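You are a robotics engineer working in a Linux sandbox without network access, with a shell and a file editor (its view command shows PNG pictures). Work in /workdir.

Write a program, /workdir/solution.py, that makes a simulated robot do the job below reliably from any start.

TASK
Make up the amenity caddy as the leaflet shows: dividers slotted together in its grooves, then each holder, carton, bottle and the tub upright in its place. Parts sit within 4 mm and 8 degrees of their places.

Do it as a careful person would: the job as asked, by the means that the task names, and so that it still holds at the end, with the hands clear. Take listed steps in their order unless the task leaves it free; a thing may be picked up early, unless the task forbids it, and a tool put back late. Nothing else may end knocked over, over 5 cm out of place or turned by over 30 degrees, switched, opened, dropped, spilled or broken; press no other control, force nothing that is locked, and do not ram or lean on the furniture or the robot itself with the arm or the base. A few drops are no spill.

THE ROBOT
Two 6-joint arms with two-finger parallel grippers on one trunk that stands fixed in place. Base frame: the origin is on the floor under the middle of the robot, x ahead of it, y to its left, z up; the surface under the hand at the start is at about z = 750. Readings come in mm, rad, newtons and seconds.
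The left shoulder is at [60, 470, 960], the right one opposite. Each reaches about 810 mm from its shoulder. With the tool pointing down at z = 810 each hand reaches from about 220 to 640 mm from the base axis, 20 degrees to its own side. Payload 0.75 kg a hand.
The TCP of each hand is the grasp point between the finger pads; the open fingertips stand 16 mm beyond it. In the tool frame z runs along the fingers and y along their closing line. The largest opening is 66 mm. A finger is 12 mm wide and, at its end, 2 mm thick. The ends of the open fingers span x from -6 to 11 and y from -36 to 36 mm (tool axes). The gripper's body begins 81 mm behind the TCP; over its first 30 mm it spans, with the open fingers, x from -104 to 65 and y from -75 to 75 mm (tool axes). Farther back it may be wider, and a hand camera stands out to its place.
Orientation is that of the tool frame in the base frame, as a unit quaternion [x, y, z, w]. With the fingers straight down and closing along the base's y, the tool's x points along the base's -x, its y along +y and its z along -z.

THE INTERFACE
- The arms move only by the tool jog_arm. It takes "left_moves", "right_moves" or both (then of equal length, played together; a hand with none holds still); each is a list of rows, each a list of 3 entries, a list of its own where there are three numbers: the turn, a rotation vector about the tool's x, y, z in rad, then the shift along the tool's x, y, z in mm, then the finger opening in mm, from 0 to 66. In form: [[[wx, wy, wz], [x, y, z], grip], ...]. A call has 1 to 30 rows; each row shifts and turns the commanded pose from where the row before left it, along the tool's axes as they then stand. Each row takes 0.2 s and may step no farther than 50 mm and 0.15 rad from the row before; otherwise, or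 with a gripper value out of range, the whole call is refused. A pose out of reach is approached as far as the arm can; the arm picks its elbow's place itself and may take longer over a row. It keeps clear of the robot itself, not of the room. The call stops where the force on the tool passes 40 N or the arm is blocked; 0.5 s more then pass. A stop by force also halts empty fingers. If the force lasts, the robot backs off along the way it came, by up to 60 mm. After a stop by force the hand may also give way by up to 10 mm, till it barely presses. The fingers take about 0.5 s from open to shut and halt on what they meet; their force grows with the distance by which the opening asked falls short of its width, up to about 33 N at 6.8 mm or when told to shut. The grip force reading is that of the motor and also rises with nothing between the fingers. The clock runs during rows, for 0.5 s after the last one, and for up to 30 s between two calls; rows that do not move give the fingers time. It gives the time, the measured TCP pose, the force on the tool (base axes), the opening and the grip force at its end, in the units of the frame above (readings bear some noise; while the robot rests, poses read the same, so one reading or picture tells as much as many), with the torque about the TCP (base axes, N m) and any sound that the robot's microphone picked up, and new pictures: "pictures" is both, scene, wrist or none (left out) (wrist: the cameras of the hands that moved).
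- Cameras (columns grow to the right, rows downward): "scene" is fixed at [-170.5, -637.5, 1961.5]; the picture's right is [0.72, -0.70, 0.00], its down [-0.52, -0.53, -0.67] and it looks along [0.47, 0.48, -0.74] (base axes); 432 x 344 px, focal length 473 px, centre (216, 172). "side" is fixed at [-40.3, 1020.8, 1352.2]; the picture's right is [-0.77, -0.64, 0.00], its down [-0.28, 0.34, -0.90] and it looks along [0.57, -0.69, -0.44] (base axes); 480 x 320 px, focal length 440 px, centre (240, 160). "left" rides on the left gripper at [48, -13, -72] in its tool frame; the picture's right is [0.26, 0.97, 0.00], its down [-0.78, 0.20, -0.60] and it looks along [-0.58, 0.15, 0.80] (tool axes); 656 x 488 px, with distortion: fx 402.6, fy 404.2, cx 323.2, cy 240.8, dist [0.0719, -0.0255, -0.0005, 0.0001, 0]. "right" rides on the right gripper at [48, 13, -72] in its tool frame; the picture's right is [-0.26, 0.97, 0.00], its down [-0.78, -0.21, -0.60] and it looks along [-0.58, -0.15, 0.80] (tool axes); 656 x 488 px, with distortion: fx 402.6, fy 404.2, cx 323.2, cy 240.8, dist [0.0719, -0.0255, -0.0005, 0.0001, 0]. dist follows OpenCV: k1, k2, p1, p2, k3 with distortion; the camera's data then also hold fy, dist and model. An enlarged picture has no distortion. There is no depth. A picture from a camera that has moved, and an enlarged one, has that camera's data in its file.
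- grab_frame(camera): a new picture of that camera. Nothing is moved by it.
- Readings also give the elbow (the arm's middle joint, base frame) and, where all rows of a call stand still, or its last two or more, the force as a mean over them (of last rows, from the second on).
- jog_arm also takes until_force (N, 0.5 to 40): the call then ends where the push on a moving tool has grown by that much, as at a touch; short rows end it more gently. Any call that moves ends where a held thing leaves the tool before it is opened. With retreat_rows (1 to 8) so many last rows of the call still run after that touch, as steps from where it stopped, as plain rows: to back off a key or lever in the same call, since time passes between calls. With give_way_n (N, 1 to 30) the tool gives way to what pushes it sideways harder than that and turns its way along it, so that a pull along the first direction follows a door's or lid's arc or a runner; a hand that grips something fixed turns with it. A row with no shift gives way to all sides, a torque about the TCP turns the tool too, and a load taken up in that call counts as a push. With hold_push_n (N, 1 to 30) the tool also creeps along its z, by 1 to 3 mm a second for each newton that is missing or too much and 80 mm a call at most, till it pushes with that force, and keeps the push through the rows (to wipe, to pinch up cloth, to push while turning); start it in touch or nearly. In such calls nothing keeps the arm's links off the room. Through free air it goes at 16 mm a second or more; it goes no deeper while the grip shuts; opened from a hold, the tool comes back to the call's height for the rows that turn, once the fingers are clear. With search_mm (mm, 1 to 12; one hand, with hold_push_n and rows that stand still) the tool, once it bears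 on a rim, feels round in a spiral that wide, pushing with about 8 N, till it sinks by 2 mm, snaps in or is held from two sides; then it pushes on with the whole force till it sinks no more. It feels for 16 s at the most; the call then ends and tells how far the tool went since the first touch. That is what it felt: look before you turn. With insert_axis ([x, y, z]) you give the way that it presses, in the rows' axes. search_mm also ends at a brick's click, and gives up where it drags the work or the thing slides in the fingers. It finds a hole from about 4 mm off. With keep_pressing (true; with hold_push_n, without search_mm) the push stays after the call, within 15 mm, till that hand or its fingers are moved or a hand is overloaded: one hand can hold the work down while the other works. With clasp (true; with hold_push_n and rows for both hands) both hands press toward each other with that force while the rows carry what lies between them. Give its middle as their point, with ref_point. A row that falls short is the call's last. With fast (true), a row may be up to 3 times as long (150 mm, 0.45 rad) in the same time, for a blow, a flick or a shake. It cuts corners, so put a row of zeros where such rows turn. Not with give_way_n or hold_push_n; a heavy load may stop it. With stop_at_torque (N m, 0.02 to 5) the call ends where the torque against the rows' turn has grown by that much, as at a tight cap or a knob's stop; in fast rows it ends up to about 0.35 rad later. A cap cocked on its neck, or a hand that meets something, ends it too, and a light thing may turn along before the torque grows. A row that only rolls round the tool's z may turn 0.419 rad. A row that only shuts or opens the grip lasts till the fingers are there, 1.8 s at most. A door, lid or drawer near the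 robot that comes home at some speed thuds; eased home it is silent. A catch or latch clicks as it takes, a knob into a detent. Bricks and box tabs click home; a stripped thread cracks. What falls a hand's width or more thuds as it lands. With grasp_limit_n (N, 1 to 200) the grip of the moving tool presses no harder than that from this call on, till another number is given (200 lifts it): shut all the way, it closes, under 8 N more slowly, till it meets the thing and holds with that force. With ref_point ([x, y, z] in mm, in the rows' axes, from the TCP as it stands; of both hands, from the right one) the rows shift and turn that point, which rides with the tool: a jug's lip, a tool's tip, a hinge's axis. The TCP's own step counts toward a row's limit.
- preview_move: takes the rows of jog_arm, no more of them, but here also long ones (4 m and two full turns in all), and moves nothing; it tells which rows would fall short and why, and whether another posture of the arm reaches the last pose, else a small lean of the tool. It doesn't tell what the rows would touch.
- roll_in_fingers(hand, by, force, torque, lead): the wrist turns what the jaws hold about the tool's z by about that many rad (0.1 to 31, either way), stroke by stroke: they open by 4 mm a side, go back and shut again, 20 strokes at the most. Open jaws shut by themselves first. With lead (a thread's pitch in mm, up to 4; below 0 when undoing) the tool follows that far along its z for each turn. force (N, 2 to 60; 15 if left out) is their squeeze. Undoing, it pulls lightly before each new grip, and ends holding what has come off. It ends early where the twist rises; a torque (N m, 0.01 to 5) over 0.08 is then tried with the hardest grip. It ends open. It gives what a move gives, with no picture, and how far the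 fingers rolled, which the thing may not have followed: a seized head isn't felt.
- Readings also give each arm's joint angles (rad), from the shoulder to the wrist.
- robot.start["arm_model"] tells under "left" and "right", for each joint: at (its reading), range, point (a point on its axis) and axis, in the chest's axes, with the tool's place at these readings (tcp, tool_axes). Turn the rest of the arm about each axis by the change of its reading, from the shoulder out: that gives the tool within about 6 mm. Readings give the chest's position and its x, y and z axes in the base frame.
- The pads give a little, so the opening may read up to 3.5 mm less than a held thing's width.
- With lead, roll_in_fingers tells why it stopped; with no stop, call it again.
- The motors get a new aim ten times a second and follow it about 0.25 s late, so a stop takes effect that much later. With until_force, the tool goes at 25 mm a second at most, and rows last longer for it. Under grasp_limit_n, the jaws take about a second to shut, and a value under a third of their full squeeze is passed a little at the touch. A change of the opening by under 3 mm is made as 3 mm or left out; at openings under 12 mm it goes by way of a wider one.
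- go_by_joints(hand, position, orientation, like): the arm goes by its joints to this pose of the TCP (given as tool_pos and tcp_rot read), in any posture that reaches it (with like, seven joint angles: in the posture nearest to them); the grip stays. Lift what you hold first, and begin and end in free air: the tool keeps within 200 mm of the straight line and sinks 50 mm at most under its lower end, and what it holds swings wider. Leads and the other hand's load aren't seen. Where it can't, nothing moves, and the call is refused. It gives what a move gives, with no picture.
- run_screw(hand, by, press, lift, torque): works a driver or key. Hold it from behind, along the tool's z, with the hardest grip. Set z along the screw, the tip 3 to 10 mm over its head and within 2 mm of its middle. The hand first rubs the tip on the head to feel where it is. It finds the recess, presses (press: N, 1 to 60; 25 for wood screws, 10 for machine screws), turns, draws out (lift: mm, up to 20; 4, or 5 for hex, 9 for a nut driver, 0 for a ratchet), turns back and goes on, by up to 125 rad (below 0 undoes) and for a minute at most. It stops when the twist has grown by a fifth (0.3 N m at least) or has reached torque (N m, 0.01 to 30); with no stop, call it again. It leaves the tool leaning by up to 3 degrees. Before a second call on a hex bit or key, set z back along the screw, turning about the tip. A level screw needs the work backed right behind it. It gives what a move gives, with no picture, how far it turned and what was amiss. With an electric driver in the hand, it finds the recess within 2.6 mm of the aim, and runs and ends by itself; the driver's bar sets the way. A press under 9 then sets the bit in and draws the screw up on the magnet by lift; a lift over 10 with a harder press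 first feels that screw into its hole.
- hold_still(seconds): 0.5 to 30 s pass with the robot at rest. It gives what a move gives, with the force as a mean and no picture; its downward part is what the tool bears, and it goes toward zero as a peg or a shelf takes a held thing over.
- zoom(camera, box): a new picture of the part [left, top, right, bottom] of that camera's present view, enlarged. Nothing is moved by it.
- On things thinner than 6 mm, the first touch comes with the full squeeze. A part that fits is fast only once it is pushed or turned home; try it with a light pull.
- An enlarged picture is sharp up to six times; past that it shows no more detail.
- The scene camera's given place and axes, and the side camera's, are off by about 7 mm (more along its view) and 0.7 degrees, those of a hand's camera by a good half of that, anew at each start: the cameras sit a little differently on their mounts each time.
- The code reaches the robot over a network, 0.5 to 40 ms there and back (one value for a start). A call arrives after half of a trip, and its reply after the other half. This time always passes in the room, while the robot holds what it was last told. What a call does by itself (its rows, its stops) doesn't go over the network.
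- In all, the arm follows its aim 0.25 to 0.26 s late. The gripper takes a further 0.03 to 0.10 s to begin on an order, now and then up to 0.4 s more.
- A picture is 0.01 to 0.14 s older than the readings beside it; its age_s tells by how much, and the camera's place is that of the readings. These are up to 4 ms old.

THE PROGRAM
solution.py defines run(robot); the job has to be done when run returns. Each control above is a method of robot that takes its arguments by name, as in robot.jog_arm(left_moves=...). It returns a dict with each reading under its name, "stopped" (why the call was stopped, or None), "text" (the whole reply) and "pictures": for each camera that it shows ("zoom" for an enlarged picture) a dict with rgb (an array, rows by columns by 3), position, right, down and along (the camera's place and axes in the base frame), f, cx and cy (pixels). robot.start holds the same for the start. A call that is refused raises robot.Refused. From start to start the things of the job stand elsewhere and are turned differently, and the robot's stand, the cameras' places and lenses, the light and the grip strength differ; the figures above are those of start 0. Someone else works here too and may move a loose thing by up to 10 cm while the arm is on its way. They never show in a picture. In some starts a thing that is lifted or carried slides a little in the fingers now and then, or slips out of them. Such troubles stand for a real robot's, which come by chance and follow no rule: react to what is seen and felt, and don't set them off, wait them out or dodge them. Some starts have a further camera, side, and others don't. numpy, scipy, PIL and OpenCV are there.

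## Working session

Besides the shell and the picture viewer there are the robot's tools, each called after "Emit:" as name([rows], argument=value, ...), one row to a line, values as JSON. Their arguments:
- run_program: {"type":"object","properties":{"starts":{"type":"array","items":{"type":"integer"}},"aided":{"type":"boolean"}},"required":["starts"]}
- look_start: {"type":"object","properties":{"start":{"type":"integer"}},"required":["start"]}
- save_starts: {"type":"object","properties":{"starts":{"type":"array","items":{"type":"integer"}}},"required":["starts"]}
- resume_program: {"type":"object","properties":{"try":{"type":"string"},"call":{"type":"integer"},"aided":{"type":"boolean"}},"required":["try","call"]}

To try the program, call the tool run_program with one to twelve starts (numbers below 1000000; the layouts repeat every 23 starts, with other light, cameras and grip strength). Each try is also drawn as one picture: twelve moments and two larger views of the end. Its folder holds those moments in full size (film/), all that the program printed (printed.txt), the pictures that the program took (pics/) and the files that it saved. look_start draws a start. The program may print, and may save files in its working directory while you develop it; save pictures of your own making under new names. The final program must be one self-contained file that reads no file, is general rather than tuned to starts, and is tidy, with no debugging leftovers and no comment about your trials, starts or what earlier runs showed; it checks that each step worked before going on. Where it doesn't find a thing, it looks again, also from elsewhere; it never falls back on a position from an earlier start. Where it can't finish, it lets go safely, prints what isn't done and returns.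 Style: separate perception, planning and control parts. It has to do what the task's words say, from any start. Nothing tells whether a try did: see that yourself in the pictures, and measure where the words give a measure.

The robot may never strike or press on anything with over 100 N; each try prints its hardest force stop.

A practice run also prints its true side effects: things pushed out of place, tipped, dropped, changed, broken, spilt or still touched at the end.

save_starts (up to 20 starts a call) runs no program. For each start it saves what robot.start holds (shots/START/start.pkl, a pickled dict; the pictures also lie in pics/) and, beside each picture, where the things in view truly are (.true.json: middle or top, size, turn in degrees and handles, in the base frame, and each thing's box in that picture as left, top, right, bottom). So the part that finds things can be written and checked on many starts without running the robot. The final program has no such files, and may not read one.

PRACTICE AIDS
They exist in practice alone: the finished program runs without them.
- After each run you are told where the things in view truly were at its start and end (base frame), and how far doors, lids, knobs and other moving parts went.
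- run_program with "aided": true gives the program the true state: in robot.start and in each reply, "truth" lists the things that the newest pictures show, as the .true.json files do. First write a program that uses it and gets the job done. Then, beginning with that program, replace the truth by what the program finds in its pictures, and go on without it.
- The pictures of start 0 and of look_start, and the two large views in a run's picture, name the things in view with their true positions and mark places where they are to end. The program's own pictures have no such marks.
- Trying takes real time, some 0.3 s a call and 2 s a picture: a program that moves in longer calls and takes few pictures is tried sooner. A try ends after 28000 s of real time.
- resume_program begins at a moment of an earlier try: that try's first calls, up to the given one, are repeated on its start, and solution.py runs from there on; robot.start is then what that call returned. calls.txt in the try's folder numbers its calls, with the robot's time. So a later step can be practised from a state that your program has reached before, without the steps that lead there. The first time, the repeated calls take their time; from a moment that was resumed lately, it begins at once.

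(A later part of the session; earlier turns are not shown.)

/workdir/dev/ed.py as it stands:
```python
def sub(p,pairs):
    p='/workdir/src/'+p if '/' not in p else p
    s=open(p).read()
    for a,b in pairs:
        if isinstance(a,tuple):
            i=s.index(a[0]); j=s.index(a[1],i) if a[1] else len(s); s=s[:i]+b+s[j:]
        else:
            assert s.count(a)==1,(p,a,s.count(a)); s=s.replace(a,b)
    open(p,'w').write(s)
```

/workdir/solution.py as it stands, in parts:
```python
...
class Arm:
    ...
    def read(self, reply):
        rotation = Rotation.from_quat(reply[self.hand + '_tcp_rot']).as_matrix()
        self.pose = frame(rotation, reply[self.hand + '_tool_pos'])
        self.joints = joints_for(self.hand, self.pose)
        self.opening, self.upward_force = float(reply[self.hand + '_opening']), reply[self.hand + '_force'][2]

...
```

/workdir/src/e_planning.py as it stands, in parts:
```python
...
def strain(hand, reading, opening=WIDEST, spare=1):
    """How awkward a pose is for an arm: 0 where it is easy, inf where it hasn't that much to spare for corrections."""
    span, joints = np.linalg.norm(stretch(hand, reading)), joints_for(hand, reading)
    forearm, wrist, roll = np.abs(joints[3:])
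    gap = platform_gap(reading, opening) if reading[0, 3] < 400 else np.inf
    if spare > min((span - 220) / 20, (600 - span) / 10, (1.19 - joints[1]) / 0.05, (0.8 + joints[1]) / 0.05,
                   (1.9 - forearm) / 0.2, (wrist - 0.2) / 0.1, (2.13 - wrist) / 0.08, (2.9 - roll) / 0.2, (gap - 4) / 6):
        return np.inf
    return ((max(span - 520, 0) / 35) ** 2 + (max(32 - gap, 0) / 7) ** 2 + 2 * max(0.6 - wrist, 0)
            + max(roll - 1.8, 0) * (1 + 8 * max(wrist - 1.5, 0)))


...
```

```bash
cd /workdir && python3 - <<'E'
import sys; sys.path.insert(0,'dev')
from ed import sub
sub('e_planning.py',[("""    if spare > min((span - 220) / 20, (600 - span) / 10, (1.19 - joints[1]) / 0.05, (0.8 + joints[1]) / 0.05,
                   (1.9 - forearm) / 0.2, (wrist - 0.2) / 0.1, (2.13 - wrist) / 0.08, (2.9 - roll) / 0.2, (gap - 4) / 6):
""","""    if spare > min((span - 220) / 20, (600 - span) / 10, (1.19 - joints[1]) / 0.05, (0.8 + joints[1]) / 0.05,
                   (1.9 - forearm) / 0.2, (wrist - 0.2) / 0.1, (2.13 - wrist) / 0.08, (2.9 - roll) / 0.2,
                   (gap - 4) / 6):
""")])
E
./build.sh dev/log.py && awk 'length>120{print FILENAME": "FNR}' src/*.py; python3 -c "import ast;ast.parse(open('solution.py').read())"; cat dev/log.py; cp -r src tmp/src_024
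```

```text
# ---------------- dev logging ----------------
import pickle, time, copy, traceback, sys
np.set_printoptions(precision=1, suppress=True, linewidth=200)
LOG=[]; TXT=[]; ST=dict(call=0,t=0,pic=0,last={},F={})
def say(*a): TXT.append(f"[{ST['call']} {ST['t']:.0f}s] "+' '.join(str(x) for x in a))
class Spy:
    def __init__(s,robot): s._r=robot; s.start=robot.start; s.Refused=robot.Refused
    def __getattr__(s,k):
        f=getattr(s._r,k)
        def g(**kw):
            r=f(**kw); ST['call']+=1; ST['t']=r.get('time_s',ST['t']); ST['reply']=r
            if r.get('stopped'): say('STOPPED',r['stopped'])
            if r.get('pictures'): ST['pic']+=1
            x=[l for l in r['text'].split('\n') if l and not l.startswith(('time_s','left_','right_','chest','left joints allow','right joints allow'))]
            if x and k!='grab_frame': say('TEXT',' | '.join(x)[:300])
            LOG.append(('call',ST['call'],k,kw,{a:b for a,b in r.items() if a not in('pictures','text')}))
            return r
        return g
def wrap(cls,name,before=None,after=None):
    f=getattr(cls,name)
    def g(self,*a,**k):
        if before: before(self,*a,**k)
        r=f(self,*a,**k)
        if after: after(self,r,*a,**k)
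        return r
    setattr(cls,name,g)
def short(n): return n if n in HANDS else ''.join(w[:2] for w in n.split()) if ' ' in n else n[:5]
def snap(b):
    c=copy.copy(b); d={k:copy.deepcopy(v) for k,v in c.__dict__.items()}; d['covariance']=d['covariance'].astype('f4'); return d
def _sight(b,r,view,hand,key,*a,**k): ST['sight']=r
wrap(Belief,'sight',after=_sight)
def _obs(b,r,view,hand,key,least=0,wide=1):
    s=ST['sight']
    if wide>1 and not r: return
    ST['last'][key]=f"{short(key)}{'W' if wide>1 else '+' if r else '?' if r is None else '!'}"+(f"{s.quality*100:.0f}/{s.count:.0f}" if s else '')+(f"~{np.linalg.norm(s.twist[3:]):.0f}" if r and np.linalg.norm(s.twist[3:])>2 else '')
wrap(Belief,'observe',after=_obs)
def _lk0(rig,hand,*a): ST['last']={}; ST['pre']=snap(rig.belief)
def _lk(rig,r,hand,*a):
    say('look',hand[0],' '.join(ST['last'].values())); LOG.append(('look',ST['call'],hand,ST['pre'],snap(rig.belief),rig.gains[hand]))
wrap(Rig,'look',_lk0,_lk)
def _se(b,r,view,hand,name,**k):
    say('search',short(name),r,*((b.pose(name)[:3,3],f"{yaw_of(b.pose(name))/DEG:.0f}",f"t{np.degrees(np.arccos(np.clip(b.pose(name)[2,2],-1,1))):.0f}",b.facing.get(name,"")) if r else ()))
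wrap(Belief,'search',after=_se)
def _mv(rig,r,routes,pace=0,free=True):
    for h,t in routes.items():
        m=twist_between(t[-1],rig.belief.pose(h))
        say(' mv',h[0],t[-1][:3,3],'miss',m[3:],m[:3]/DEG,'F',np.array(ST['reply'][h+'_force']),'' if free else 'C')
wrap(Rig,'move',after=_mv)
wrap(Rig,'stir',after=lambda rig,r,h,t,rad: say(' stir',h[0],f'{rad:.1f}','miss',rig.miss(h,t),'F',np.array(ST['reply'][h+'_force'])))
wrap(Rig,'grip',after=lambda rig,r,h,o,*a: say(' grip',h[0],o,'->',r,ST['reply'][h+'_grasp_force']))
def rel(b,name):
    par,seat=PLACES[name]; p=inverse(b.pose(par)@seat)@b.pose(name); per=THINGS[name][0].period
    z=p[:3,2]; d=b.doubt_from(name,par)
    return f"{p[:3,3]} tilt {np.array([-z[1],z[0]])/DEG} yaw {wrapped(yaw_of(p),per)/DEG if per else 0:.2f} sd {np.sqrt(np.diag(d)[3:]).round(2).tolist()}"
wrap(Insertion,'watch',after=lambda j,r,*a,**k: say('  rel',short(j.name),'+'.join(map(short,sorted(r))),rel(j.belief,j.name),f"h {j.heights().min():.1f}..{j.heights().max():.1f}"))
for _c,_skip in ((Job,('__init__','caddy_follows')),(Lookout,('__init__','find_lost','look_over')),(Insertion,('__init__','above','tool','heights','watch','run','workable'))):
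    for _n in [k for k,v in _c.__dict__.items() if callable(v) and k not in _skip]:
        wrap(_c,_n,(lambda n: lambda j,*a,**k: say('##',n,*[x for x in a if isinstance(x,(str,int,list)) or isinstance(x,np.ndarray) and x.ndim==1]))(_n),
             (lambda n: lambda j,r,*a,**k: r is False and say('#FAILED',n))(_n))
_run=run
def run(robot):
    t=time.time()
    try: _run(Spy(robot))
    except BaseException: say(traceback.format_exc()); print(traceback.format_exc()[-1500:])
    print(f"calls {ST['call']} pics {ST['pic']} sim {ST['t']:.0f}s real {time.time()-t:.0f}s cpu {time.process_time():.0f}s")
    open('log.txt','w').write('\n'.join(TXT)+'\n'); pickle.dump(LOG,open('log.pkl','wb'))
```

Emit:
run_program(starts=[134,135,136,137,138,139,140,141,142,143,144,145])

```text
start 134: the program ran to its end; ended at 767 s after 559 calls; force stops 0; side effects: none; picture: runs/024_start134/film.png
truly, at the start (base frame, mm): amenity caddy middle [558.0, 147.0, 772.0], turned -97.0 degrees; long divider middle [512.0, 440.0, 772.0], turned -90.0 degrees; short divider middle [452.0, 508.0, 772.0], turned -90.0 degrees; short divider middle [452.0, 372.0, 772.0], turned -90.0 degrees; bottle holder middle [579.0, 487.0, 779.0], turned 132.0 degrees; bottle holder middle [564.0, 347.0, 779.0], turned -93.0 degrees; orange shampoo bottle middle [600.0, -174.0, 802.0], turned -90.0 degrees; white conditioner bottle middle [600.0, -58.0, 802.0], turned -90.0 degrees; green shower gel bottle middle [600.0, -232.0, 802.0], turned -90.0 degrees; pink lotion bottle middle [539.0, -138.0, 802.0], turned 8.0 degrees; blue dental kit carton middle [462.0, -200.0, 789.0], turned -90.0 degrees; yellow shower cap carton middle [462.0, -90.0, 789.0], turned -90.0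 degrees; purple soap carton middle [527.0, -55.0, 786.0], turned 50.0 degrees; teal cotton pad tub middle [530.0, -200.0, 792.0], turned -90.0 degrees; toiletries tray middle [530.0, -145.0, 755.0], turned -90.0 degrees; fittings tray middle [530.0, 440.0, 759.0], turned -90.0 degrees
truly, at the end (base frame, mm): amenity caddy middle [549.0, 151.0, 772.0], turned -91.0 degrees; long divider middle [539.0, 151.0, 777.0], turned -91.0 degrees; short divider middle [548.0, 92.0, 777.0], turned -1.0 degrees; short divider middle [549.0, 181.0, 777.0], turned -1.0 degrees; bottle holder middle [570.0, 137.0, 784.0], turned 89.0 degrees; bottle holder middle [571.0, 224.0, 784.0], turned 89.0 degrees; orange shampoo bottle middle [571.0, 244.0, 813.0], turned -13.0 degrees; white conditioner bottle middle [571.0, 205.0, 813.0], turned 0.0 degrees; green shower gel bottle middle [571.0, 157.0, 813.0], turned -60.0 degrees; pink lotion bottle middle [570.0, 118.0, 813.0], turned 35.0 degrees; blue dental kit carton middle [521.0, 225.0, 794.0], turned -91.0 degrees; yellow shower cap carton middle [519.0, 138.0, 794.0], turned -91.0 degrees; purple soap carton middle [517.0, 65.0, 791.0], turned 89.0 degrees; teal cotton pad tub middle [567.0, 63.0, 797.0], turned -76.0 degrees; fittings tray middle [528.0, 439.0, 759.0], turned -90.0 degrees; folded teal t-shirt middle [555.0, -448.0, 781.0], turned -89.0 degrees
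calls 559 pics 197 sim 767s real 2258s cpu 58s

start 135: the program ran to its end; ended at 739 s after 533 calls; force stops 0; side effects: none; picture: runs/024_start135/film.png
truly, at the start (base frame, mm): amenity caddy middle [493.0, 91.0, 772.0], turned -94.0 degrees; long divider middle [468.0, 397.0, 772.0], turned -91.0 degrees; short divider middle [410.0, 466.0, 772.0], turned -91.0 degrees; short divider middle [406.0, 330.0, 772.0], turned -91.0 degrees; bottle holder middle [556.0, 472.0, 779.0], turned -122.0 degrees; bottle holder middle [532.0, 353.0, 779.0], turned -137.0 degrees; orange shampoo bottle middle [550.0, -224.0, 802.0], turned -90.0 degrees; white conditioner bottle middle [550.0, -108.0, 802.0], turned -90.0 degrees; green shower gel bottle middle [550.0, -282.0, 802.0], turned -90.0 degrees; pink lotion bottle middle [550.0, -166.0, 802.0], turned -90.0 degrees; blue dental kit carton middle [412.0, -250.0, 789.0], turned -90.0 degrees; yellow shower cap carton middle [412.0, -140.0, 789.0], turned -90.0 degrees; purple soap carton middle [488.0, -170.0, 786.0], turned 76.0 degrees; teal cotton pad tub middle [480.0, -250.0, 792.0], turned -90.0 degrees; toiletries tray middle [480.0, -195.0, 755.0], turned -90.0 degrees; fittings tray middle [486.0, 396.0, 759.0], turned -91.0 degrees
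truly, at the end (base frame, mm): amenity caddy middle [481.0, 88.0, 772.0], turned -91.0 degrees; long divider middle [471.0, 88.0, 777.0], turned -91.0 degrees; short divider middle [479.0, 30.0, 777.0], turned -1.0 degrees; short divider middle [481.0, 119.0, 777.0], turned -1.0 degrees; bottle holder middle [502.0, 76.0, 784.0], turned 89.0 degrees; bottle holder middle [503.0, 161.0, 784.0], turned 89.0 degrees; orange shampoo bottle middle [504.0, 181.0, 813.0], turned -2.0 degrees; white conditioner bottle middle [503.0, 143.0, 813.0], turned 13.0 degrees; green shower gel bottle middle [502.0, 96.0, 813.0], turned -59.0 degrees; pink lotion bottle middle [502.0, 56.0, 813.0], turned -48.0 degrees; blue dental kit carton middle [454.0, 162.0, 794.0], turned -91.0 degrees; yellow shower cap carton middle [450.0, 73.0, 794.0], turned -91.0 degrees; purple soap carton middle [450.0, 1.0, 791.0], turned 89.0 degrees; teal cotton pad tub middle [501.0, -1.0, 797.0], turned -46.0 degrees; fittings tray middle [488.0, 396.0, 759.0], turned -92.0 degrees; toiletries tray middle [480.0, -195.0, 755.0], turned -90.0 degrees
calls 533 pics 191 sim 739s real 2204s cpu 56s

start 136: the program ran to its end; ended at 778 s after 552 calls; force stops 0; side effects: none; picture: runs/024_start136/film.png
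truly, at the start (base frame, mm): amenity caddy middle [500.0, 44.0, 772.0], turned -100.0 degrees; long divider middle [462.0, 340.0, 772.0], turned -90.0 degrees; short divider middle [402.0, 408.0, 772.0], turned -90.0 degrees; short divider middle [402.0, 272.0, 772.0], turned -90.0 degrees; bottle holder middle [525.0, 390.0, 779.0], turned 64.0 degrees; bottle holder middle [542.0, 280.0, 779.0], turned -90.0 degrees; orange shampoo bottle middle [558.0, -289.0, 802.0], turned -88.0 degrees; white conditioner bottle middle [555.0, -173.0, 802.0], turned -88.0 degrees; green shower gel bottle middle [560.0, -347.0, 802.0], turned -88.0 degrees; pink lotion bottle middle [557.0, -231.0, 802.0], turned -88.0 degrees; blue dental kit carton middle [421.0, -319.0, 789.0], turned -88.0 degrees; yellow shower cap carton middle [418.0, -209.0, 789.0], turned -88.0 degrees; purple soap carton middle [486.0, -202.0, 786.0], turned -88.0 degrees; teal cotton pad tub middle [494.0, -283.0, 792.0], turned 63.0 degrees; toiletries tray middle [487.0, -262.0, 755.0], turned -88.0 degrees; folded teal t-shirt middle [505.0, -548.0, 781.0], turned -89.0 degrees
truly, at the end (base frame, mm): amenity caddy middle [487.0, 47.0, 772.0], turned -91.0 degrees; long divider middle [477.0, 47.0, 777.0], turned -91.0 degrees; short divider middle [486.0, -11.0, 777.0], turned -1.0 degrees; short divider middle [487.0, 77.0, 777.0], turned -1.0 degrees; bottle holder middle [508.0, 31.0, 784.0], turned -91.0 degrees; bottle holder middle [509.0, 119.0, 784.0], turned -90.0 degrees; orange shampoo bottle middle [509.0, 138.0, 813.0], turned -28.0 degrees; white conditioner bottle middle [509.0, 100.0, 813.0], turned 1.0 degrees; green shower gel bottle middle [509.0, 50.0, 813.0], turned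 -43.0 degrees; pink lotion bottle middle [508.0, 11.0, 813.0], turned -59.0 degrees; blue dental kit carton middle [458.0, 120.0, 794.0], turned -90.0 degrees; yellow shower cap carton middle [458.0, 33.0, 794.0], turned -91.0 degrees; purple soap carton middle [457.0, -42.0, 791.0], turned -91.0 degrees; teal cotton pad tub middle [507.0, -42.0, 797.0], turned 106.0 degrees; fittings tray middle [479.0, 340.0, 759.0], turned -90.0 degrees; toiletries tray middle [487.0, -262.0, 755.0], turned -88.0 degrees
calls 552 pics 196 sim 778s real 2305s cpu 57s

start 137: the program ran to its end; ended at 753 s after 551 calls; force stops 0; side effects: none; picture: runs/024_start137/film.png
truly, at the start (base frame, mm): amenity caddy middle [533.0, 35.0, 772.0], turned -96.0 degrees; long divider middle [462.0, 340.0, 772.0], turned -90.0 degrees; short divider middle [402.0, 408.0, 772.0], turned -90.0 degrees; short divider middle [402.0, 272.0, 772.0], turned -90.0 degrees; bottle holder middle [523.0, 411.0, 779.0], turned -179.0 degrees; bottle holder middle [542.0, 280.0, 779.0], turned -90.0 degrees; orange shampoo bottle middle [550.0, -274.0, 802.0], turned -90.0 degrees; white conditioner bottle middle [550.0, -158.0, 802.0], turned -90.0 degrees; green shower gel bottle middle [550.0, -332.0, 802.0], turned -90.0 degrees; pink lotion bottle middle [550.0, -216.0, 802.0], turned -90.0 degrees; blue dental kit carton middle [412.0, -300.0, 789.0], turned -90.0 degrees; yellow shower cap carton middle [412.0, -190.0, 789.0], turned -90.0 degrees; purple soap carton middle [480.0, -185.0, 786.0], turned -90.0 degrees; teal cotton pad tub middle [480.0, -300.0, 792.0], turned -90.0 degrees; fittings tray middle [480.0, 340.0, 759.0], turned -90.0 degrees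; toiletries tray middle [480.0, -245.0, 755.0], turned -90.0 degrees
truly, at the end (base frame, mm): amenity caddy middle [520.0, 27.0, 772.0], turned -91.0 degrees; long divider middle [510.0, 27.0, 777.0], turned -91.0 degrees; short divider middle [521.0, 57.0, 777.0], turned -1.0 degrees; short divider middle [519.0, -31.0, 777.0], turned -1.0 degrees; bottle holder middle [540.0, 11.0, 784.0], turned 89.0 degrees; bottle holder middle [539.0, 100.0, 784.0], turned -91.0 degrees; orange shampoo bottle middle [539.0, 119.0, 813.0], turned -2.0 degrees; white conditioner bottle middle [539.0, 81.0, 813.0], turned -7.0 degrees; green shower gel bottle middle [541.0, 30.0, 813.0], turned -38.0 degrees; pink lotion bottle middle [540.0, -8.0, 813.0], turned -66.0 degrees; blue dental kit carton middle [492.0, 99.0, 794.0], turned -90.0 degrees; yellow shower cap carton middle [490.0, 12.0, 794.0], turned -91.0 degrees; purple soap carton middle [488.0, -60.0, 791.0], turned -91.0 degrees; teal cotton pad tub middle [539.0, -61.0, 797.0], turned -47.0 degrees; fittings tray middle [478.0, 340.0, 759.0], turned -90.0 degrees; toiletries tray middle [480.0, -245.0, 755.0], turned -90.0 degrees
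calls 551 pics 198 sim 753s real 2294s cpu 53s

start 138: the program ran to its end; ended at 683 s after 516 calls; force stops 0; side effects: none; picture: runs/024_start138/film.png
truly, at the start (base frame, mm): amenity caddy middle [527.0, -12.0, 772.0], turned -96.0 degrees; long divider middle [462.0, 290.0, 772.0], turned -90.0 degrees; short divider middle [402.0, 358.0, 772.0], turned -90.0 degrees; short divider middle [402.0, 222.0, 772.0], turned -90.0 degrees; bottle holder middle [542.0, 350.0, 779.0], turned -90.0 degrees; bottle holder middle [526.0, 237.0, 779.0], turned 66.0 degrees; orange shampoo bottle middle [558.0, -323.0, 802.0], turned -89.0 degrees; white conditioner bottle middle [555.0, -208.0, 802.0], turned -89.0 degrees; green shower gel bottle middle [559.0, -381.0, 802.0], turned -89.0 degrees; pink lotion bottle middle [556.0, -266.0, 802.0], turned -89.0 degrees; blue dental kit carton middle [420.0, -353.0, 789.0], turned -89.0 degrees; yellow shower cap carton middle [417.0, -243.0, 789.0], turned -89.0 degrees; purple soap carton middle [485.0, -236.0, 786.0], turned -89.0 degrees; teal cotton pad tub middle [493.0, -323.0, 792.0], turned 68.0 degrees; toiletries tray middle [487.0, -296.0, 755.0], turned -89.0 degrees; folded teal t-shirt middle [505.0, -598.0, 781.0], turned -89.0 degrees
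truly, at the end (base frame, mm): amenity caddy middle [511.0, -7.0, 772.0], turned -88.0 degrees; long divider middle [501.0, -7.0, 777.0], turned -88.0 degrees; short divider middle [510.0, 23.0, 777.0], turned 2.0 degrees; short divider middle [513.0, -65.0, 777.0], turned 2.0 degrees; bottle holder middle [533.0, -22.0, 784.0], turned -88.0 degrees; bottle holder middle [530.0, 69.0, 784.0], turned -88.0 degrees; orange shampoo bottle middle [530.0, 88.0, 813.0], turned -26.0 degrees; white conditioner bottle middle [531.0, 49.0, 813.0], turned -29.0 degrees; green shower gel bottle middle [532.0, -3.0, 813.0], turned -43.0 degrees; pink lotion bottle middle [534.0, -41.0, 813.0], turned -43.0 degrees; blue dental kit carton middle [481.0, 66.0, 794.0], turned -88.0 degrees; yellow shower cap carton middle [481.0, -22.0, 794.0], turned -88.0 degrees; purple soap carton middle [483.0, -97.0, 791.0], turned -89.0 degrees; teal cotton pad tub middle [534.0, -93.0, 797.0], turned 113.0 degrees; toiletries tray middle [487.0, -296.0, 755.0], turned -89.0 degrees; fittings tray middle [478.0, 290.0, 759.0], turned -90.0 degrees
calls 516 pics 190 sim 683s real 2241s cpu 52s

start 139: the program ran to its end; ended at 873 s after 613 calls; force stops 0; side effects: none; picture: runs/024_start139/film.png
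truly, at the start (base frame, mm): amenity caddy middle [524.0, 47.0, 772.0], turned -98.0 degrees; long divider middle [462.0, 340.0, 772.0], turned -90.0 degrees; short divider middle [402.0, 408.0, 772.0], turned -90.0 degrees; short divider middle [402.0, 272.0, 772.0], turned -90.0 degrees; bottle holder middle [542.0, 400.0, 779.0], turned -90.0 degrees; bottle holder middle [563.0, 256.0, 779.0], turned -87.0 degrees; orange shampoo bottle middle [487.0, -240.0, 802.0], turned -53.0 degrees; white conditioner bottle middle [550.0, -158.0, 802.0], turned -90.0 degrees; green shower gel bottle middle [547.0, -302.0, 802.0], turned -66.0 degrees; pink lotion bottle middle [550.0, -216.0, 802.0], turned -90.0 degrees; blue dental kit carton middle [412.0, -300.0, 789.0], turned -90.0 degrees; yellow shower cap carton middle [412.0, -190.0, 789.0], turned -90.0 degrees; purple soap carton middle [472.0, -167.0, 786.0], turned -66.0 degrees; teal cotton pad tub middle [480.0, -300.0, 792.0], turned -90.0 degrees; fittings tray middle [480.0, 340.0, 759.0], turned -90.0 degrees; toiletries tray middle [480.0, -245.0, 755.0], turned -90.0 degrees
truly, at the end (base frame, mm): amenity caddy middle [513.0, 38.0, 772.0], turned -91.0 degrees; long divider middle [503.0, 38.0, 777.0], turned -91.0 degrees; short divider middle [514.0, 68.0, 777.0], turned -1.0 degrees; short divider middle [511.0, -20.0, 777.0], turned -2.0 degrees; bottle holder middle [533.0, 24.0, 784.0], turned -92.0 degrees; bottle holder middle [534.0, 111.0, 784.0], turned 90.0 degrees; orange shampoo bottle middle [533.0, 131.0, 813.0], turned 21.0 degrees; white conditioner bottle middle [535.0, 92.0, 813.0], turned 2.0 degrees; green shower gel bottle middle [534.0, 43.0, 813.0], turned -23.0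 degrees; pink lotion bottle middle [533.0, 5.0, 813.0], turned -63.0 degrees; blue dental kit carton middle [485.0, 111.0, 794.0], turned -91.0 degrees; yellow shower cap carton middle [484.0, 25.0, 794.0], turned -92.0 degrees; purple soap carton middle [479.0, -49.0, 791.0], turned -93.0 degrees; teal cotton pad tub middle [531.0, -50.0, 797.0], turned -76.0 degrees; fittings tray middle [479.0, 340.0, 759.0], turned -90.0 degrees; toiletries tray middle [480.0, -245.0, 755.0], turned -90.0 degrees
calls 613 pics 216 sim 873s real 2605s cpu 72s

start 140: the program ran to its end; ended at 754 s after 545 calls; force stops 0; side effects: none; picture: runs/024_start140/film.png
truly, at the start (base frame, mm): amenity caddy middle [522.0, 30.0, 772.0], turned -87.0 degrees; long divider middle [467.0, 344.0, 772.0], turned -92.0 degrees; short divider middle [408.0, 414.0, 772.0], turned -92.0 degrees; short divider middle [405.0, 278.0, 772.0], turned -92.0 degrees; bottle holder middle [528.0, 428.0, 779.0], turned -118.0 degrees; bottle holder middle [545.0, 282.0, 779.0], turned -92.0 degrees; orange shampoo bottle middle [557.0, -273.0, 802.0], turned -1.0 degrees; white conditioner bottle middle [558.0, -177.0, 802.0], turned -91.0 degrees; green shower gel bottle middle [554.0, -351.0, 802.0], turned -91.0 degrees; pink lotion bottle middle [498.0, -176.0, 802.0], turned -117.0 degrees; blue dental kit carton middle [417.0, -316.0, 789.0], turned -91.0 degrees; yellow shower cap carton middle [419.0, -206.0, 789.0], turned -91.0 degrees; purple soap carton middle [497.0, -247.0, 786.0], turned 72.0 degrees; teal cotton pad tub middle [484.0, -318.0, 792.0], turned -91.0 degrees; toiletries tray middle [486.0, -263.0, 755.0], turned -91.0 degrees; fittings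 tray middle [485.0, 344.0, 759.0], turned -92.0 degrees
truly, at the end (base frame, mm): amenity caddy middle [514.0, 20.0, 772.0], turned -90.0 degrees; long divider middle [504.0, 20.0, 777.0], turned -91.0 degrees; short divider middle [514.0, 50.0, 777.0], turned 0.0 degrees; short divider middle [513.0, -38.0, 777.0], turned 0.0 degrees; bottle holder middle [535.0, 7.0, 784.0], turned 89.0 degrees; bottle holder middle [536.0, 92.0, 784.0], turned -90.0 degrees; orange shampoo bottle middle [536.0, 111.0, 813.0], turned 106.0 degrees; white conditioner bottle middle [536.0, 73.0, 813.0], turned -106.0 degrees; green shower gel bottle middle [536.0, 27.0, 813.0], turned -59.0 degrees; pink lotion bottle middle [535.0, -12.0, 813.0], turned -87.0 degrees; blue dental kit carton middle [487.0, 93.0, 794.0], turned -90.0 degrees; yellow shower cap carton middle [485.0, 4.0, 794.0], turned -91.0 degrees; purple soap carton middle [485.0, -67.0, 791.0], turned -91.0 degrees; teal cotton pad tub middle [535.0, -70.0, 797.0], turned -62.0 degrees; fittings tray middle [486.0, 344.0, 759.0], turned -91.0 degrees; toiletries tray middle [486.0, -263.0, 755.0], turned -91.0 degrees
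calls 545 pics 196 sim 754s real 2289s cpu 55s

start 141: the program ran to its end; ended at 703 s after 518 calls; force stops 0; side effects: none; picture: runs/024_start141/film.png
truly, at the start (base frame, mm): amenity caddy middle [526.0, -13.0, 772.0], turned 90.0 degrees; long divider middle [466.0, 291.0, 772.0], turned -89.0 degrees; short divider middle [405.0, 358.0, 772.0], turned -89.0 degrees; short divider middle [408.0, 222.0, 772.0], turned -89.0 degrees; bottle holder middle [530.0, 350.0, 779.0], turned -98.0 degrees; bottle holder middle [547.0, 232.0, 779.0], turned -89.0 degrees; orange shampoo bottle middle [550.0, -324.0, 802.0], turned -90.0 degrees; white conditioner bottle middle [550.0, -208.0, 802.0], turned -90.0 degrees; green shower gel bottle middle [550.0, -382.0, 802.0], turned -90.0 degrees; pink lotion bottle middle [550.0, -266.0, 802.0], turned -90.0 degrees; blue dental kit carton middle [412.0, -350.0, 789.0], turned -90.0 degrees; yellow shower cap carton middle [412.0, -240.0, 789.0], turned -90.0 degrees; purple soap carton middle [472.0, -227.0, 786.0], turned -138.0 degrees; teal cotton pad tub middle [480.0, -350.0, 792.0], turned -90.0 degrees; toiletries tray middle [480.0, -295.0, 755.0], turned -90.0 degrees; fittings tray middle [484.0, 291.0, 759.0], turned -89.0 degrees
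truly, at the end (base frame, mm): amenity caddy middle [510.0, -9.0, 772.0], turned 91.0 degrees; long divider middle [520.0, -8.0, 777.0], turned 91.0 degrees; short divider middle [510.0, -38.0, 777.0], turned -179.0 degrees; short divider middle [508.0, 49.0, 777.0], turned -179.0 degrees; bottle holder middle [491.0, 4.0, 784.0], turned -89.0 degrees; bottle holder middle [493.0, -81.0, 784.0], turned -89.0 degrees; orange shampoo bottle middle [493.0, -100.0, 813.0], turned -96.0 degrees; white conditioner bottle middle [493.0, -61.0, 813.0], turned -127.0 degrees; green shower gel bottle middle [492.0, -16.0, 813.0], turned -30.0 degrees; pink lotion bottle middle [490.0, 23.0, 813.0], turned -17.0 degrees; blue dental kit carton middle [540.0, -81.0, 794.0], turned -89.0 degrees; yellow shower cap carton middle [539.0, 7.0, 794.0], turned -88.0 degrees; purple soap carton middle [537.0, 81.0, 791.0], turned 92.0 degrees; teal cotton pad tub middle [488.0, 80.0, 797.0], turned -16.0 degrees; fittings tray middle [482.0, 291.0, 759.0], turned -89.0 degrees; toiletries tray middle [480.0, -295.0, 755.0], turned -90.0 degrees
calls 518 pics 188 sim 703s real 2241s cpu 60s

start 142: the program ran to its end; ended at 784 s after 554 calls; force stops 0; side effects: none; picture: runs/024_start142/film.png
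truly, at the start (base frame, mm): amenity caddy middle [533.0, 143.0, 772.0], turned -93.0 degrees; long divider middle [464.0, 435.0, 772.0], turned -90.0 degrees; short divider middle [404.0, 503.0, 772.0], turned -90.0 degrees; short divider middle [403.0, 367.0, 772.0], turned -90.0 degrees; bottle holder middle [546.0, 510.0, 779.0], turned -18.0 degrees; bottle holder middle [525.0, 394.0, 779.0], turned -100.0 degrees; orange shampoo bottle middle [550.0, -174.0, 802.0], turned -90.0 degrees; white conditioner bottle middle [550.0, -58.0, 802.0], turned -90.0 degrees; green shower gel bottle middle [550.0, -232.0, 802.0], turned -90.0 degrees; pink lotion bottle middle [550.0, -116.0, 802.0], turned -90.0 degrees; blue dental kit carton middle [412.0, -200.0, 789.0], turned -90.0 degrees; yellow shower cap carton middle [412.0, -90.0, 789.0], turned -90.0 degrees; purple soap carton middle [487.0, -65.0, 786.0], turned -139.0 degrees; teal cotton pad tub middle [472.0, -151.0, 792.0], turned -11.0 degrees; toiletries tray middle [480.0, -145.0, 755.0], turned -90.0 degrees; folded teal t-shirt middle [505.0, -448.0, 781.0], turned -89.0 degrees
truly, at the end (base frame, mm): amenity caddy middle [529.0, 141.0, 772.0], turned -90.0 degrees; long divider middle [519.0, 141.0, 777.0], turned -90.0 degrees; short divider middle [529.0, 83.0, 777.0], turned 0.0 degrees; short divider middle [529.0, 171.0, 777.0], turned 0.0 degrees; bottle holder middle [551.0, 126.0, 784.0], turned -90.0 degrees; bottle holder middle [550.0, 216.0, 784.0], turned 91.0 degrees; orange shampoo bottle middle [550.0, 235.0, 813.0], turned -31.0 degrees; white conditioner bottle middle [551.0, 197.0, 813.0], turned 4.0 degrees; green shower gel bottle middle [550.0, 145.0, 813.0],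 turned -50.0 degrees; pink lotion bottle middle [551.0, 106.0, 813.0], turned -60.0 degrees; blue dental kit carton middle [500.0, 213.0, 794.0], turned -90.0 degrees; yellow shower cap carton middle [501.0, 126.0, 794.0], turned -90.0 degrees; purple soap carton middle [501.0, 51.0, 791.0], turned -90.0 degrees; teal cotton pad tub middle [551.0, 53.0, 797.0], turned 35.0 degrees; folded teal t-shirt middle [505.0, -448.0, 781.0], turned -89.0 degrees; fittings tray middle [482.0, 435.0, 759.0], turned -90.0 degrees
calls 554 pics 199 sim 784s real 2473s cpu 62s

start 143: the program ran to its end; ended at 784 s after 562 calls; force stops 0; side effects: none; picture: runs/024_start143/film.png
truly, at the start (base frame, mm): amenity caddy middle [514.0, -58.0, 772.0], turned -89.0 degrees; long divider middle [466.0, 239.0, 772.0], turned -90.0 degrees; short divider middle [406.0, 307.0, 772.0], turned -90.0 degrees; short divider middle [405.0, 171.0, 772.0], turned -90.0 degrees; bottle holder middle [546.0, 299.0, 779.0], turned -90.0 degrees; bottle holder middle [546.0, 179.0, 779.0], turned -90.0 degrees; orange shampoo bottle middle [550.0, -377.0, 802.0], turned -90.0 degrees; white conditioner bottle middle [511.0, -257.0, 802.0], turned -123.0 degrees; green shower gel bottle middle [550.0, -435.0, 802.0], turned -90.0 degrees; pink lotion bottle middle [551.0, -319.0, 802.0], turned -90.0 degrees; blue dental kit carton middle [412.0, -401.0, 789.0], turned -90.0 degrees; yellow shower cap carton middle [413.0, -291.0, 789.0], turned -90.0 degrees; purple soap carton middle [494.0, -318.0, 786.0], turned -6.0 degrees; teal cotton pad tub middle [480.0, -402.0, 792.0], turned -90.0 degrees; toiletries tray middle [481.0, -347.0, 755.0], turned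 -90.0 degrees; fittings tray middle [484.0, 239.0, 759.0], turned -90.0 degrees
truly, at the end (base frame, mm): amenity caddy middle [500.0, -58.0, 772.0], turned -89.0 degrees; long divider middle [491.0, -58.0, 777.0], turned -89.0 degrees; short divider middle [500.0, -28.0, 777.0], turned 1.0 degrees; short divider middle [501.0, -116.0, 777.0], turned 1.0 degrees; bottle holder middle [519.0, 15.0, 784.0], turned -89.0 degrees; bottle holder middle [522.0, -72.0, 784.0], turned -89.0 degrees; orange shampoo bottle middle [519.0, 34.0, 813.0], turned -15.0 degrees; white conditioner bottle middle [520.0, -4.0, 813.0], turned -93.0 degrees; green shower gel bottle middle [521.0, -52.0, 813.0], turned -30.0 degrees; pink lotion bottle middle [522.0, -91.0, 813.0], turned -43.0 degrees; blue dental kit carton middle [470.0, 16.0, 794.0], turned -89.0 degrees; yellow shower cap carton middle [472.0, -72.0, 794.0], turned -89.0 degrees; purple soap carton middle [473.0, -146.0, 791.0], turned 91.0 degrees; teal cotton pad tub middle [524.0, -145.0, 797.0], turned -44.0 degrees; toiletries tray middle [481.0, -347.0, 755.0], turned -90.0 degrees; fittings tray middle [484.0, 239.0, 759.0], turned -90.0 degrees
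calls 562 pics 202 sim 784s real 2458s cpu 62s

start 144: the program ran to its end; ended at 763 s after 548 calls; force stops 0; side effects: none; picture: runs/024_start144/film.png
truly, at the start (base frame, mm): amenity caddy middle [530.0, 29.0, 772.0], turned -84.0 degrees; long divider middle [462.0, 340.0, 772.0], turned -90.0 degrees; short divider middle [402.0, 408.0, 772.0], turned -90.0 degrees; short divider middle [402.0, 272.0, 772.0], turned -90.0 degrees; bottle holder middle [542.0, 400.0, 779.0], turned -90.0 degrees; bottle holder middle [542.0, 280.0, 779.0], turned -90.0 degrees; orange shampoo bottle middle [556.0, -282.0, 802.0], turned -89.0 degrees; white conditioner bottle middle [554.0, -166.0, 802.0], turned -89.0 degrees; green shower gel bottle middle [557.0, -340.0, 802.0], turned -89.0 degrees; pink lotion bottle middle [555.0, -224.0, 802.0], turned -89.0 degrees; blue dental kit carton middle [418.0, -310.0, 789.0], turned -89.0 degrees; yellow shower cap carton middle [416.0, -200.0, 789.0], turned -89.0 degrees; purple soap carton middle [484.0, -194.0, 786.0], turned -89.0 degrees; teal cotton pad tub middle [486.0, -309.0, 792.0], turned -89.0 degrees; toiletries tray middle [485.0, -254.0, 755.0], turned -89.0 degrees; fittings tray middle [480.0, 340.0, 759.0], turned -90.0 degrees
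truly, at the end (base frame, mm): amenity caddy middle [523.0, 21.0, 772.0], turned -91.0 degrees; long divider middle [513.0, 22.0, 777.0], turned -91.0 degrees; short divider middle [524.0, 51.0, 777.0], turned -1.0 degrees; short divider middle [522.0, -37.0, 777.0], turned -1.0 degrees; bottle holder middle [544.0, 8.0, 784.0], turned -91.0 degrees; bottle holder middle [544.0, 94.0, 784.0], turned -90.0 degrees; orange shampoo bottle middle [543.0, 114.0, 813.0], turned -6.0 degrees; white conditioner bottle middle [545.0, 75.0, 813.0], turned -29.0 degrees; green shower gel bottle middle [545.0, 27.0, 813.0], turned -44.0 degrees; pink lotion bottle middle [544.0, -11.0, 813.0], turned -60.0 degrees; blue dental kit carton middle [494.0, 95.0, 794.0], turned -91.0 degrees; yellow shower cap carton middle [494.0, 8.0, 794.0], turned -91.0 degrees; purple soap carton middle [492.0, -67.0, 791.0], turned -91.0 degrees; teal cotton pad tub middle [543.0, -68.0, 797.0], turned -47.0 degrees; fittings tray middle [479.0, 340.0, 759.0], turned -90.0 degrees; toiletries tray middle [485.0, -254.0, 755.0], turned -89.0 degrees
calls 548 pics 202 sim 763s real 2296s cpu 57s

start 145: the program ran to its end; ended at 382 s after 228 calls; force stops 0; side effects: none; picture: runs/024_start145/film.png
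truly, at the start (base frame, mm): amenity caddy middle [511.0, 54.0, 772.0], turned -86.0 degrees; long divider middle [462.0, 340.0, 772.0], turned -90.0 degrees; short divider middle [402.0, 408.0, 772.0], turned -90.0 degrees; short divider middle [402.0, 272.0, 772.0], turned -90.0 degrees; bottle holder middle [542.0, 400.0, 779.0], turned -90.0 degrees; bottle holder middle [532.0, 303.0, 779.0], turned -20.0 degrees; orange shampoo bottle middle [550.0, -274.0, 802.0], turned -90.0 degrees; white conditioner bottle middle [550.0, -158.0, 802.0], turned -90.0 degrees; green shower gel bottle middle [550.0, -332.0, 802.0], turned -90.0 degrees; pink lotion bottle middle [550.0, -216.0, 802.0], turned -90.0 degrees; blue dental kit carton middle [412.0, -300.0, 789.0], turned -90.0 degrees; yellow shower cap carton middle [412.0, -190.0, 789.0], turned -90.0 degrees; purple soap carton middle [480.0, -185.0, 786.0], turned -90.0 degrees; teal cotton pad tub middle [480.0, -300.0, 792.0], turned -90.0 degrees; fittings tray middle [480.0, 340.0, 759.0], turned -90.0 degrees; toiletries tray middle [480.0, -245.0, 755.0], turned -90.0 degrees
truly, at the end (base frame, mm): amenity caddy middle [295.0, 0.0, 772.0], turned -90.0 degrees; long divider middle [285.0, -1.0, 777.0], turned -90.0 degrees; short divider middle [295.0, 29.0, 777.0], turned 0.0 degrees; short divider middle [339.0, 242.0, 752.0], turned -89.0 degrees; bottle holder middle [541.0, 400.0, 779.0], turned -90.0 degrees; bottle holder middle [530.0, 303.0, 779.0], turned -20.0 degrees; orange shampoo bottle middle [550.0, -274.0, 802.0], turned -90.0 degrees; white conditioner bottle middle [550.0, -158.0, 802.0], turned -90.0 degrees; green shower gel bottle middle [550.0, -332.0, 802.0], turned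 -90.0 degrees; pink lotion bottle middle [550.0, -216.0, 802.0], turned -90.0 degrees; blue dental kit carton middle [412.0, -300.0, 789.0], turned -90.0 degrees; yellow shower cap carton middle [412.0, -190.0, 789.0], turned -90.0 degrees; purple soap carton middle [480.0, -185.0, 786.0], turned -90.0 degrees; teal cotton pad tub middle [480.0, -300.0, 792.0], turned -90.0 degrees; fittings tray middle [478.0, 340.0, 759.0], turned -90.0 degrees; toiletries tray middle [480.0, -245.0, 755.0], turned -90.0 degrees
Not done: could not pick up the second short divider. Parts not in their places: second short divider, first holder, second holder, tub, soap, shower cap, dental kit, shampoo, conditioner, shower gel, lotion
calls 228 pics 82 sim 382s real 1042s cpu 47s
```

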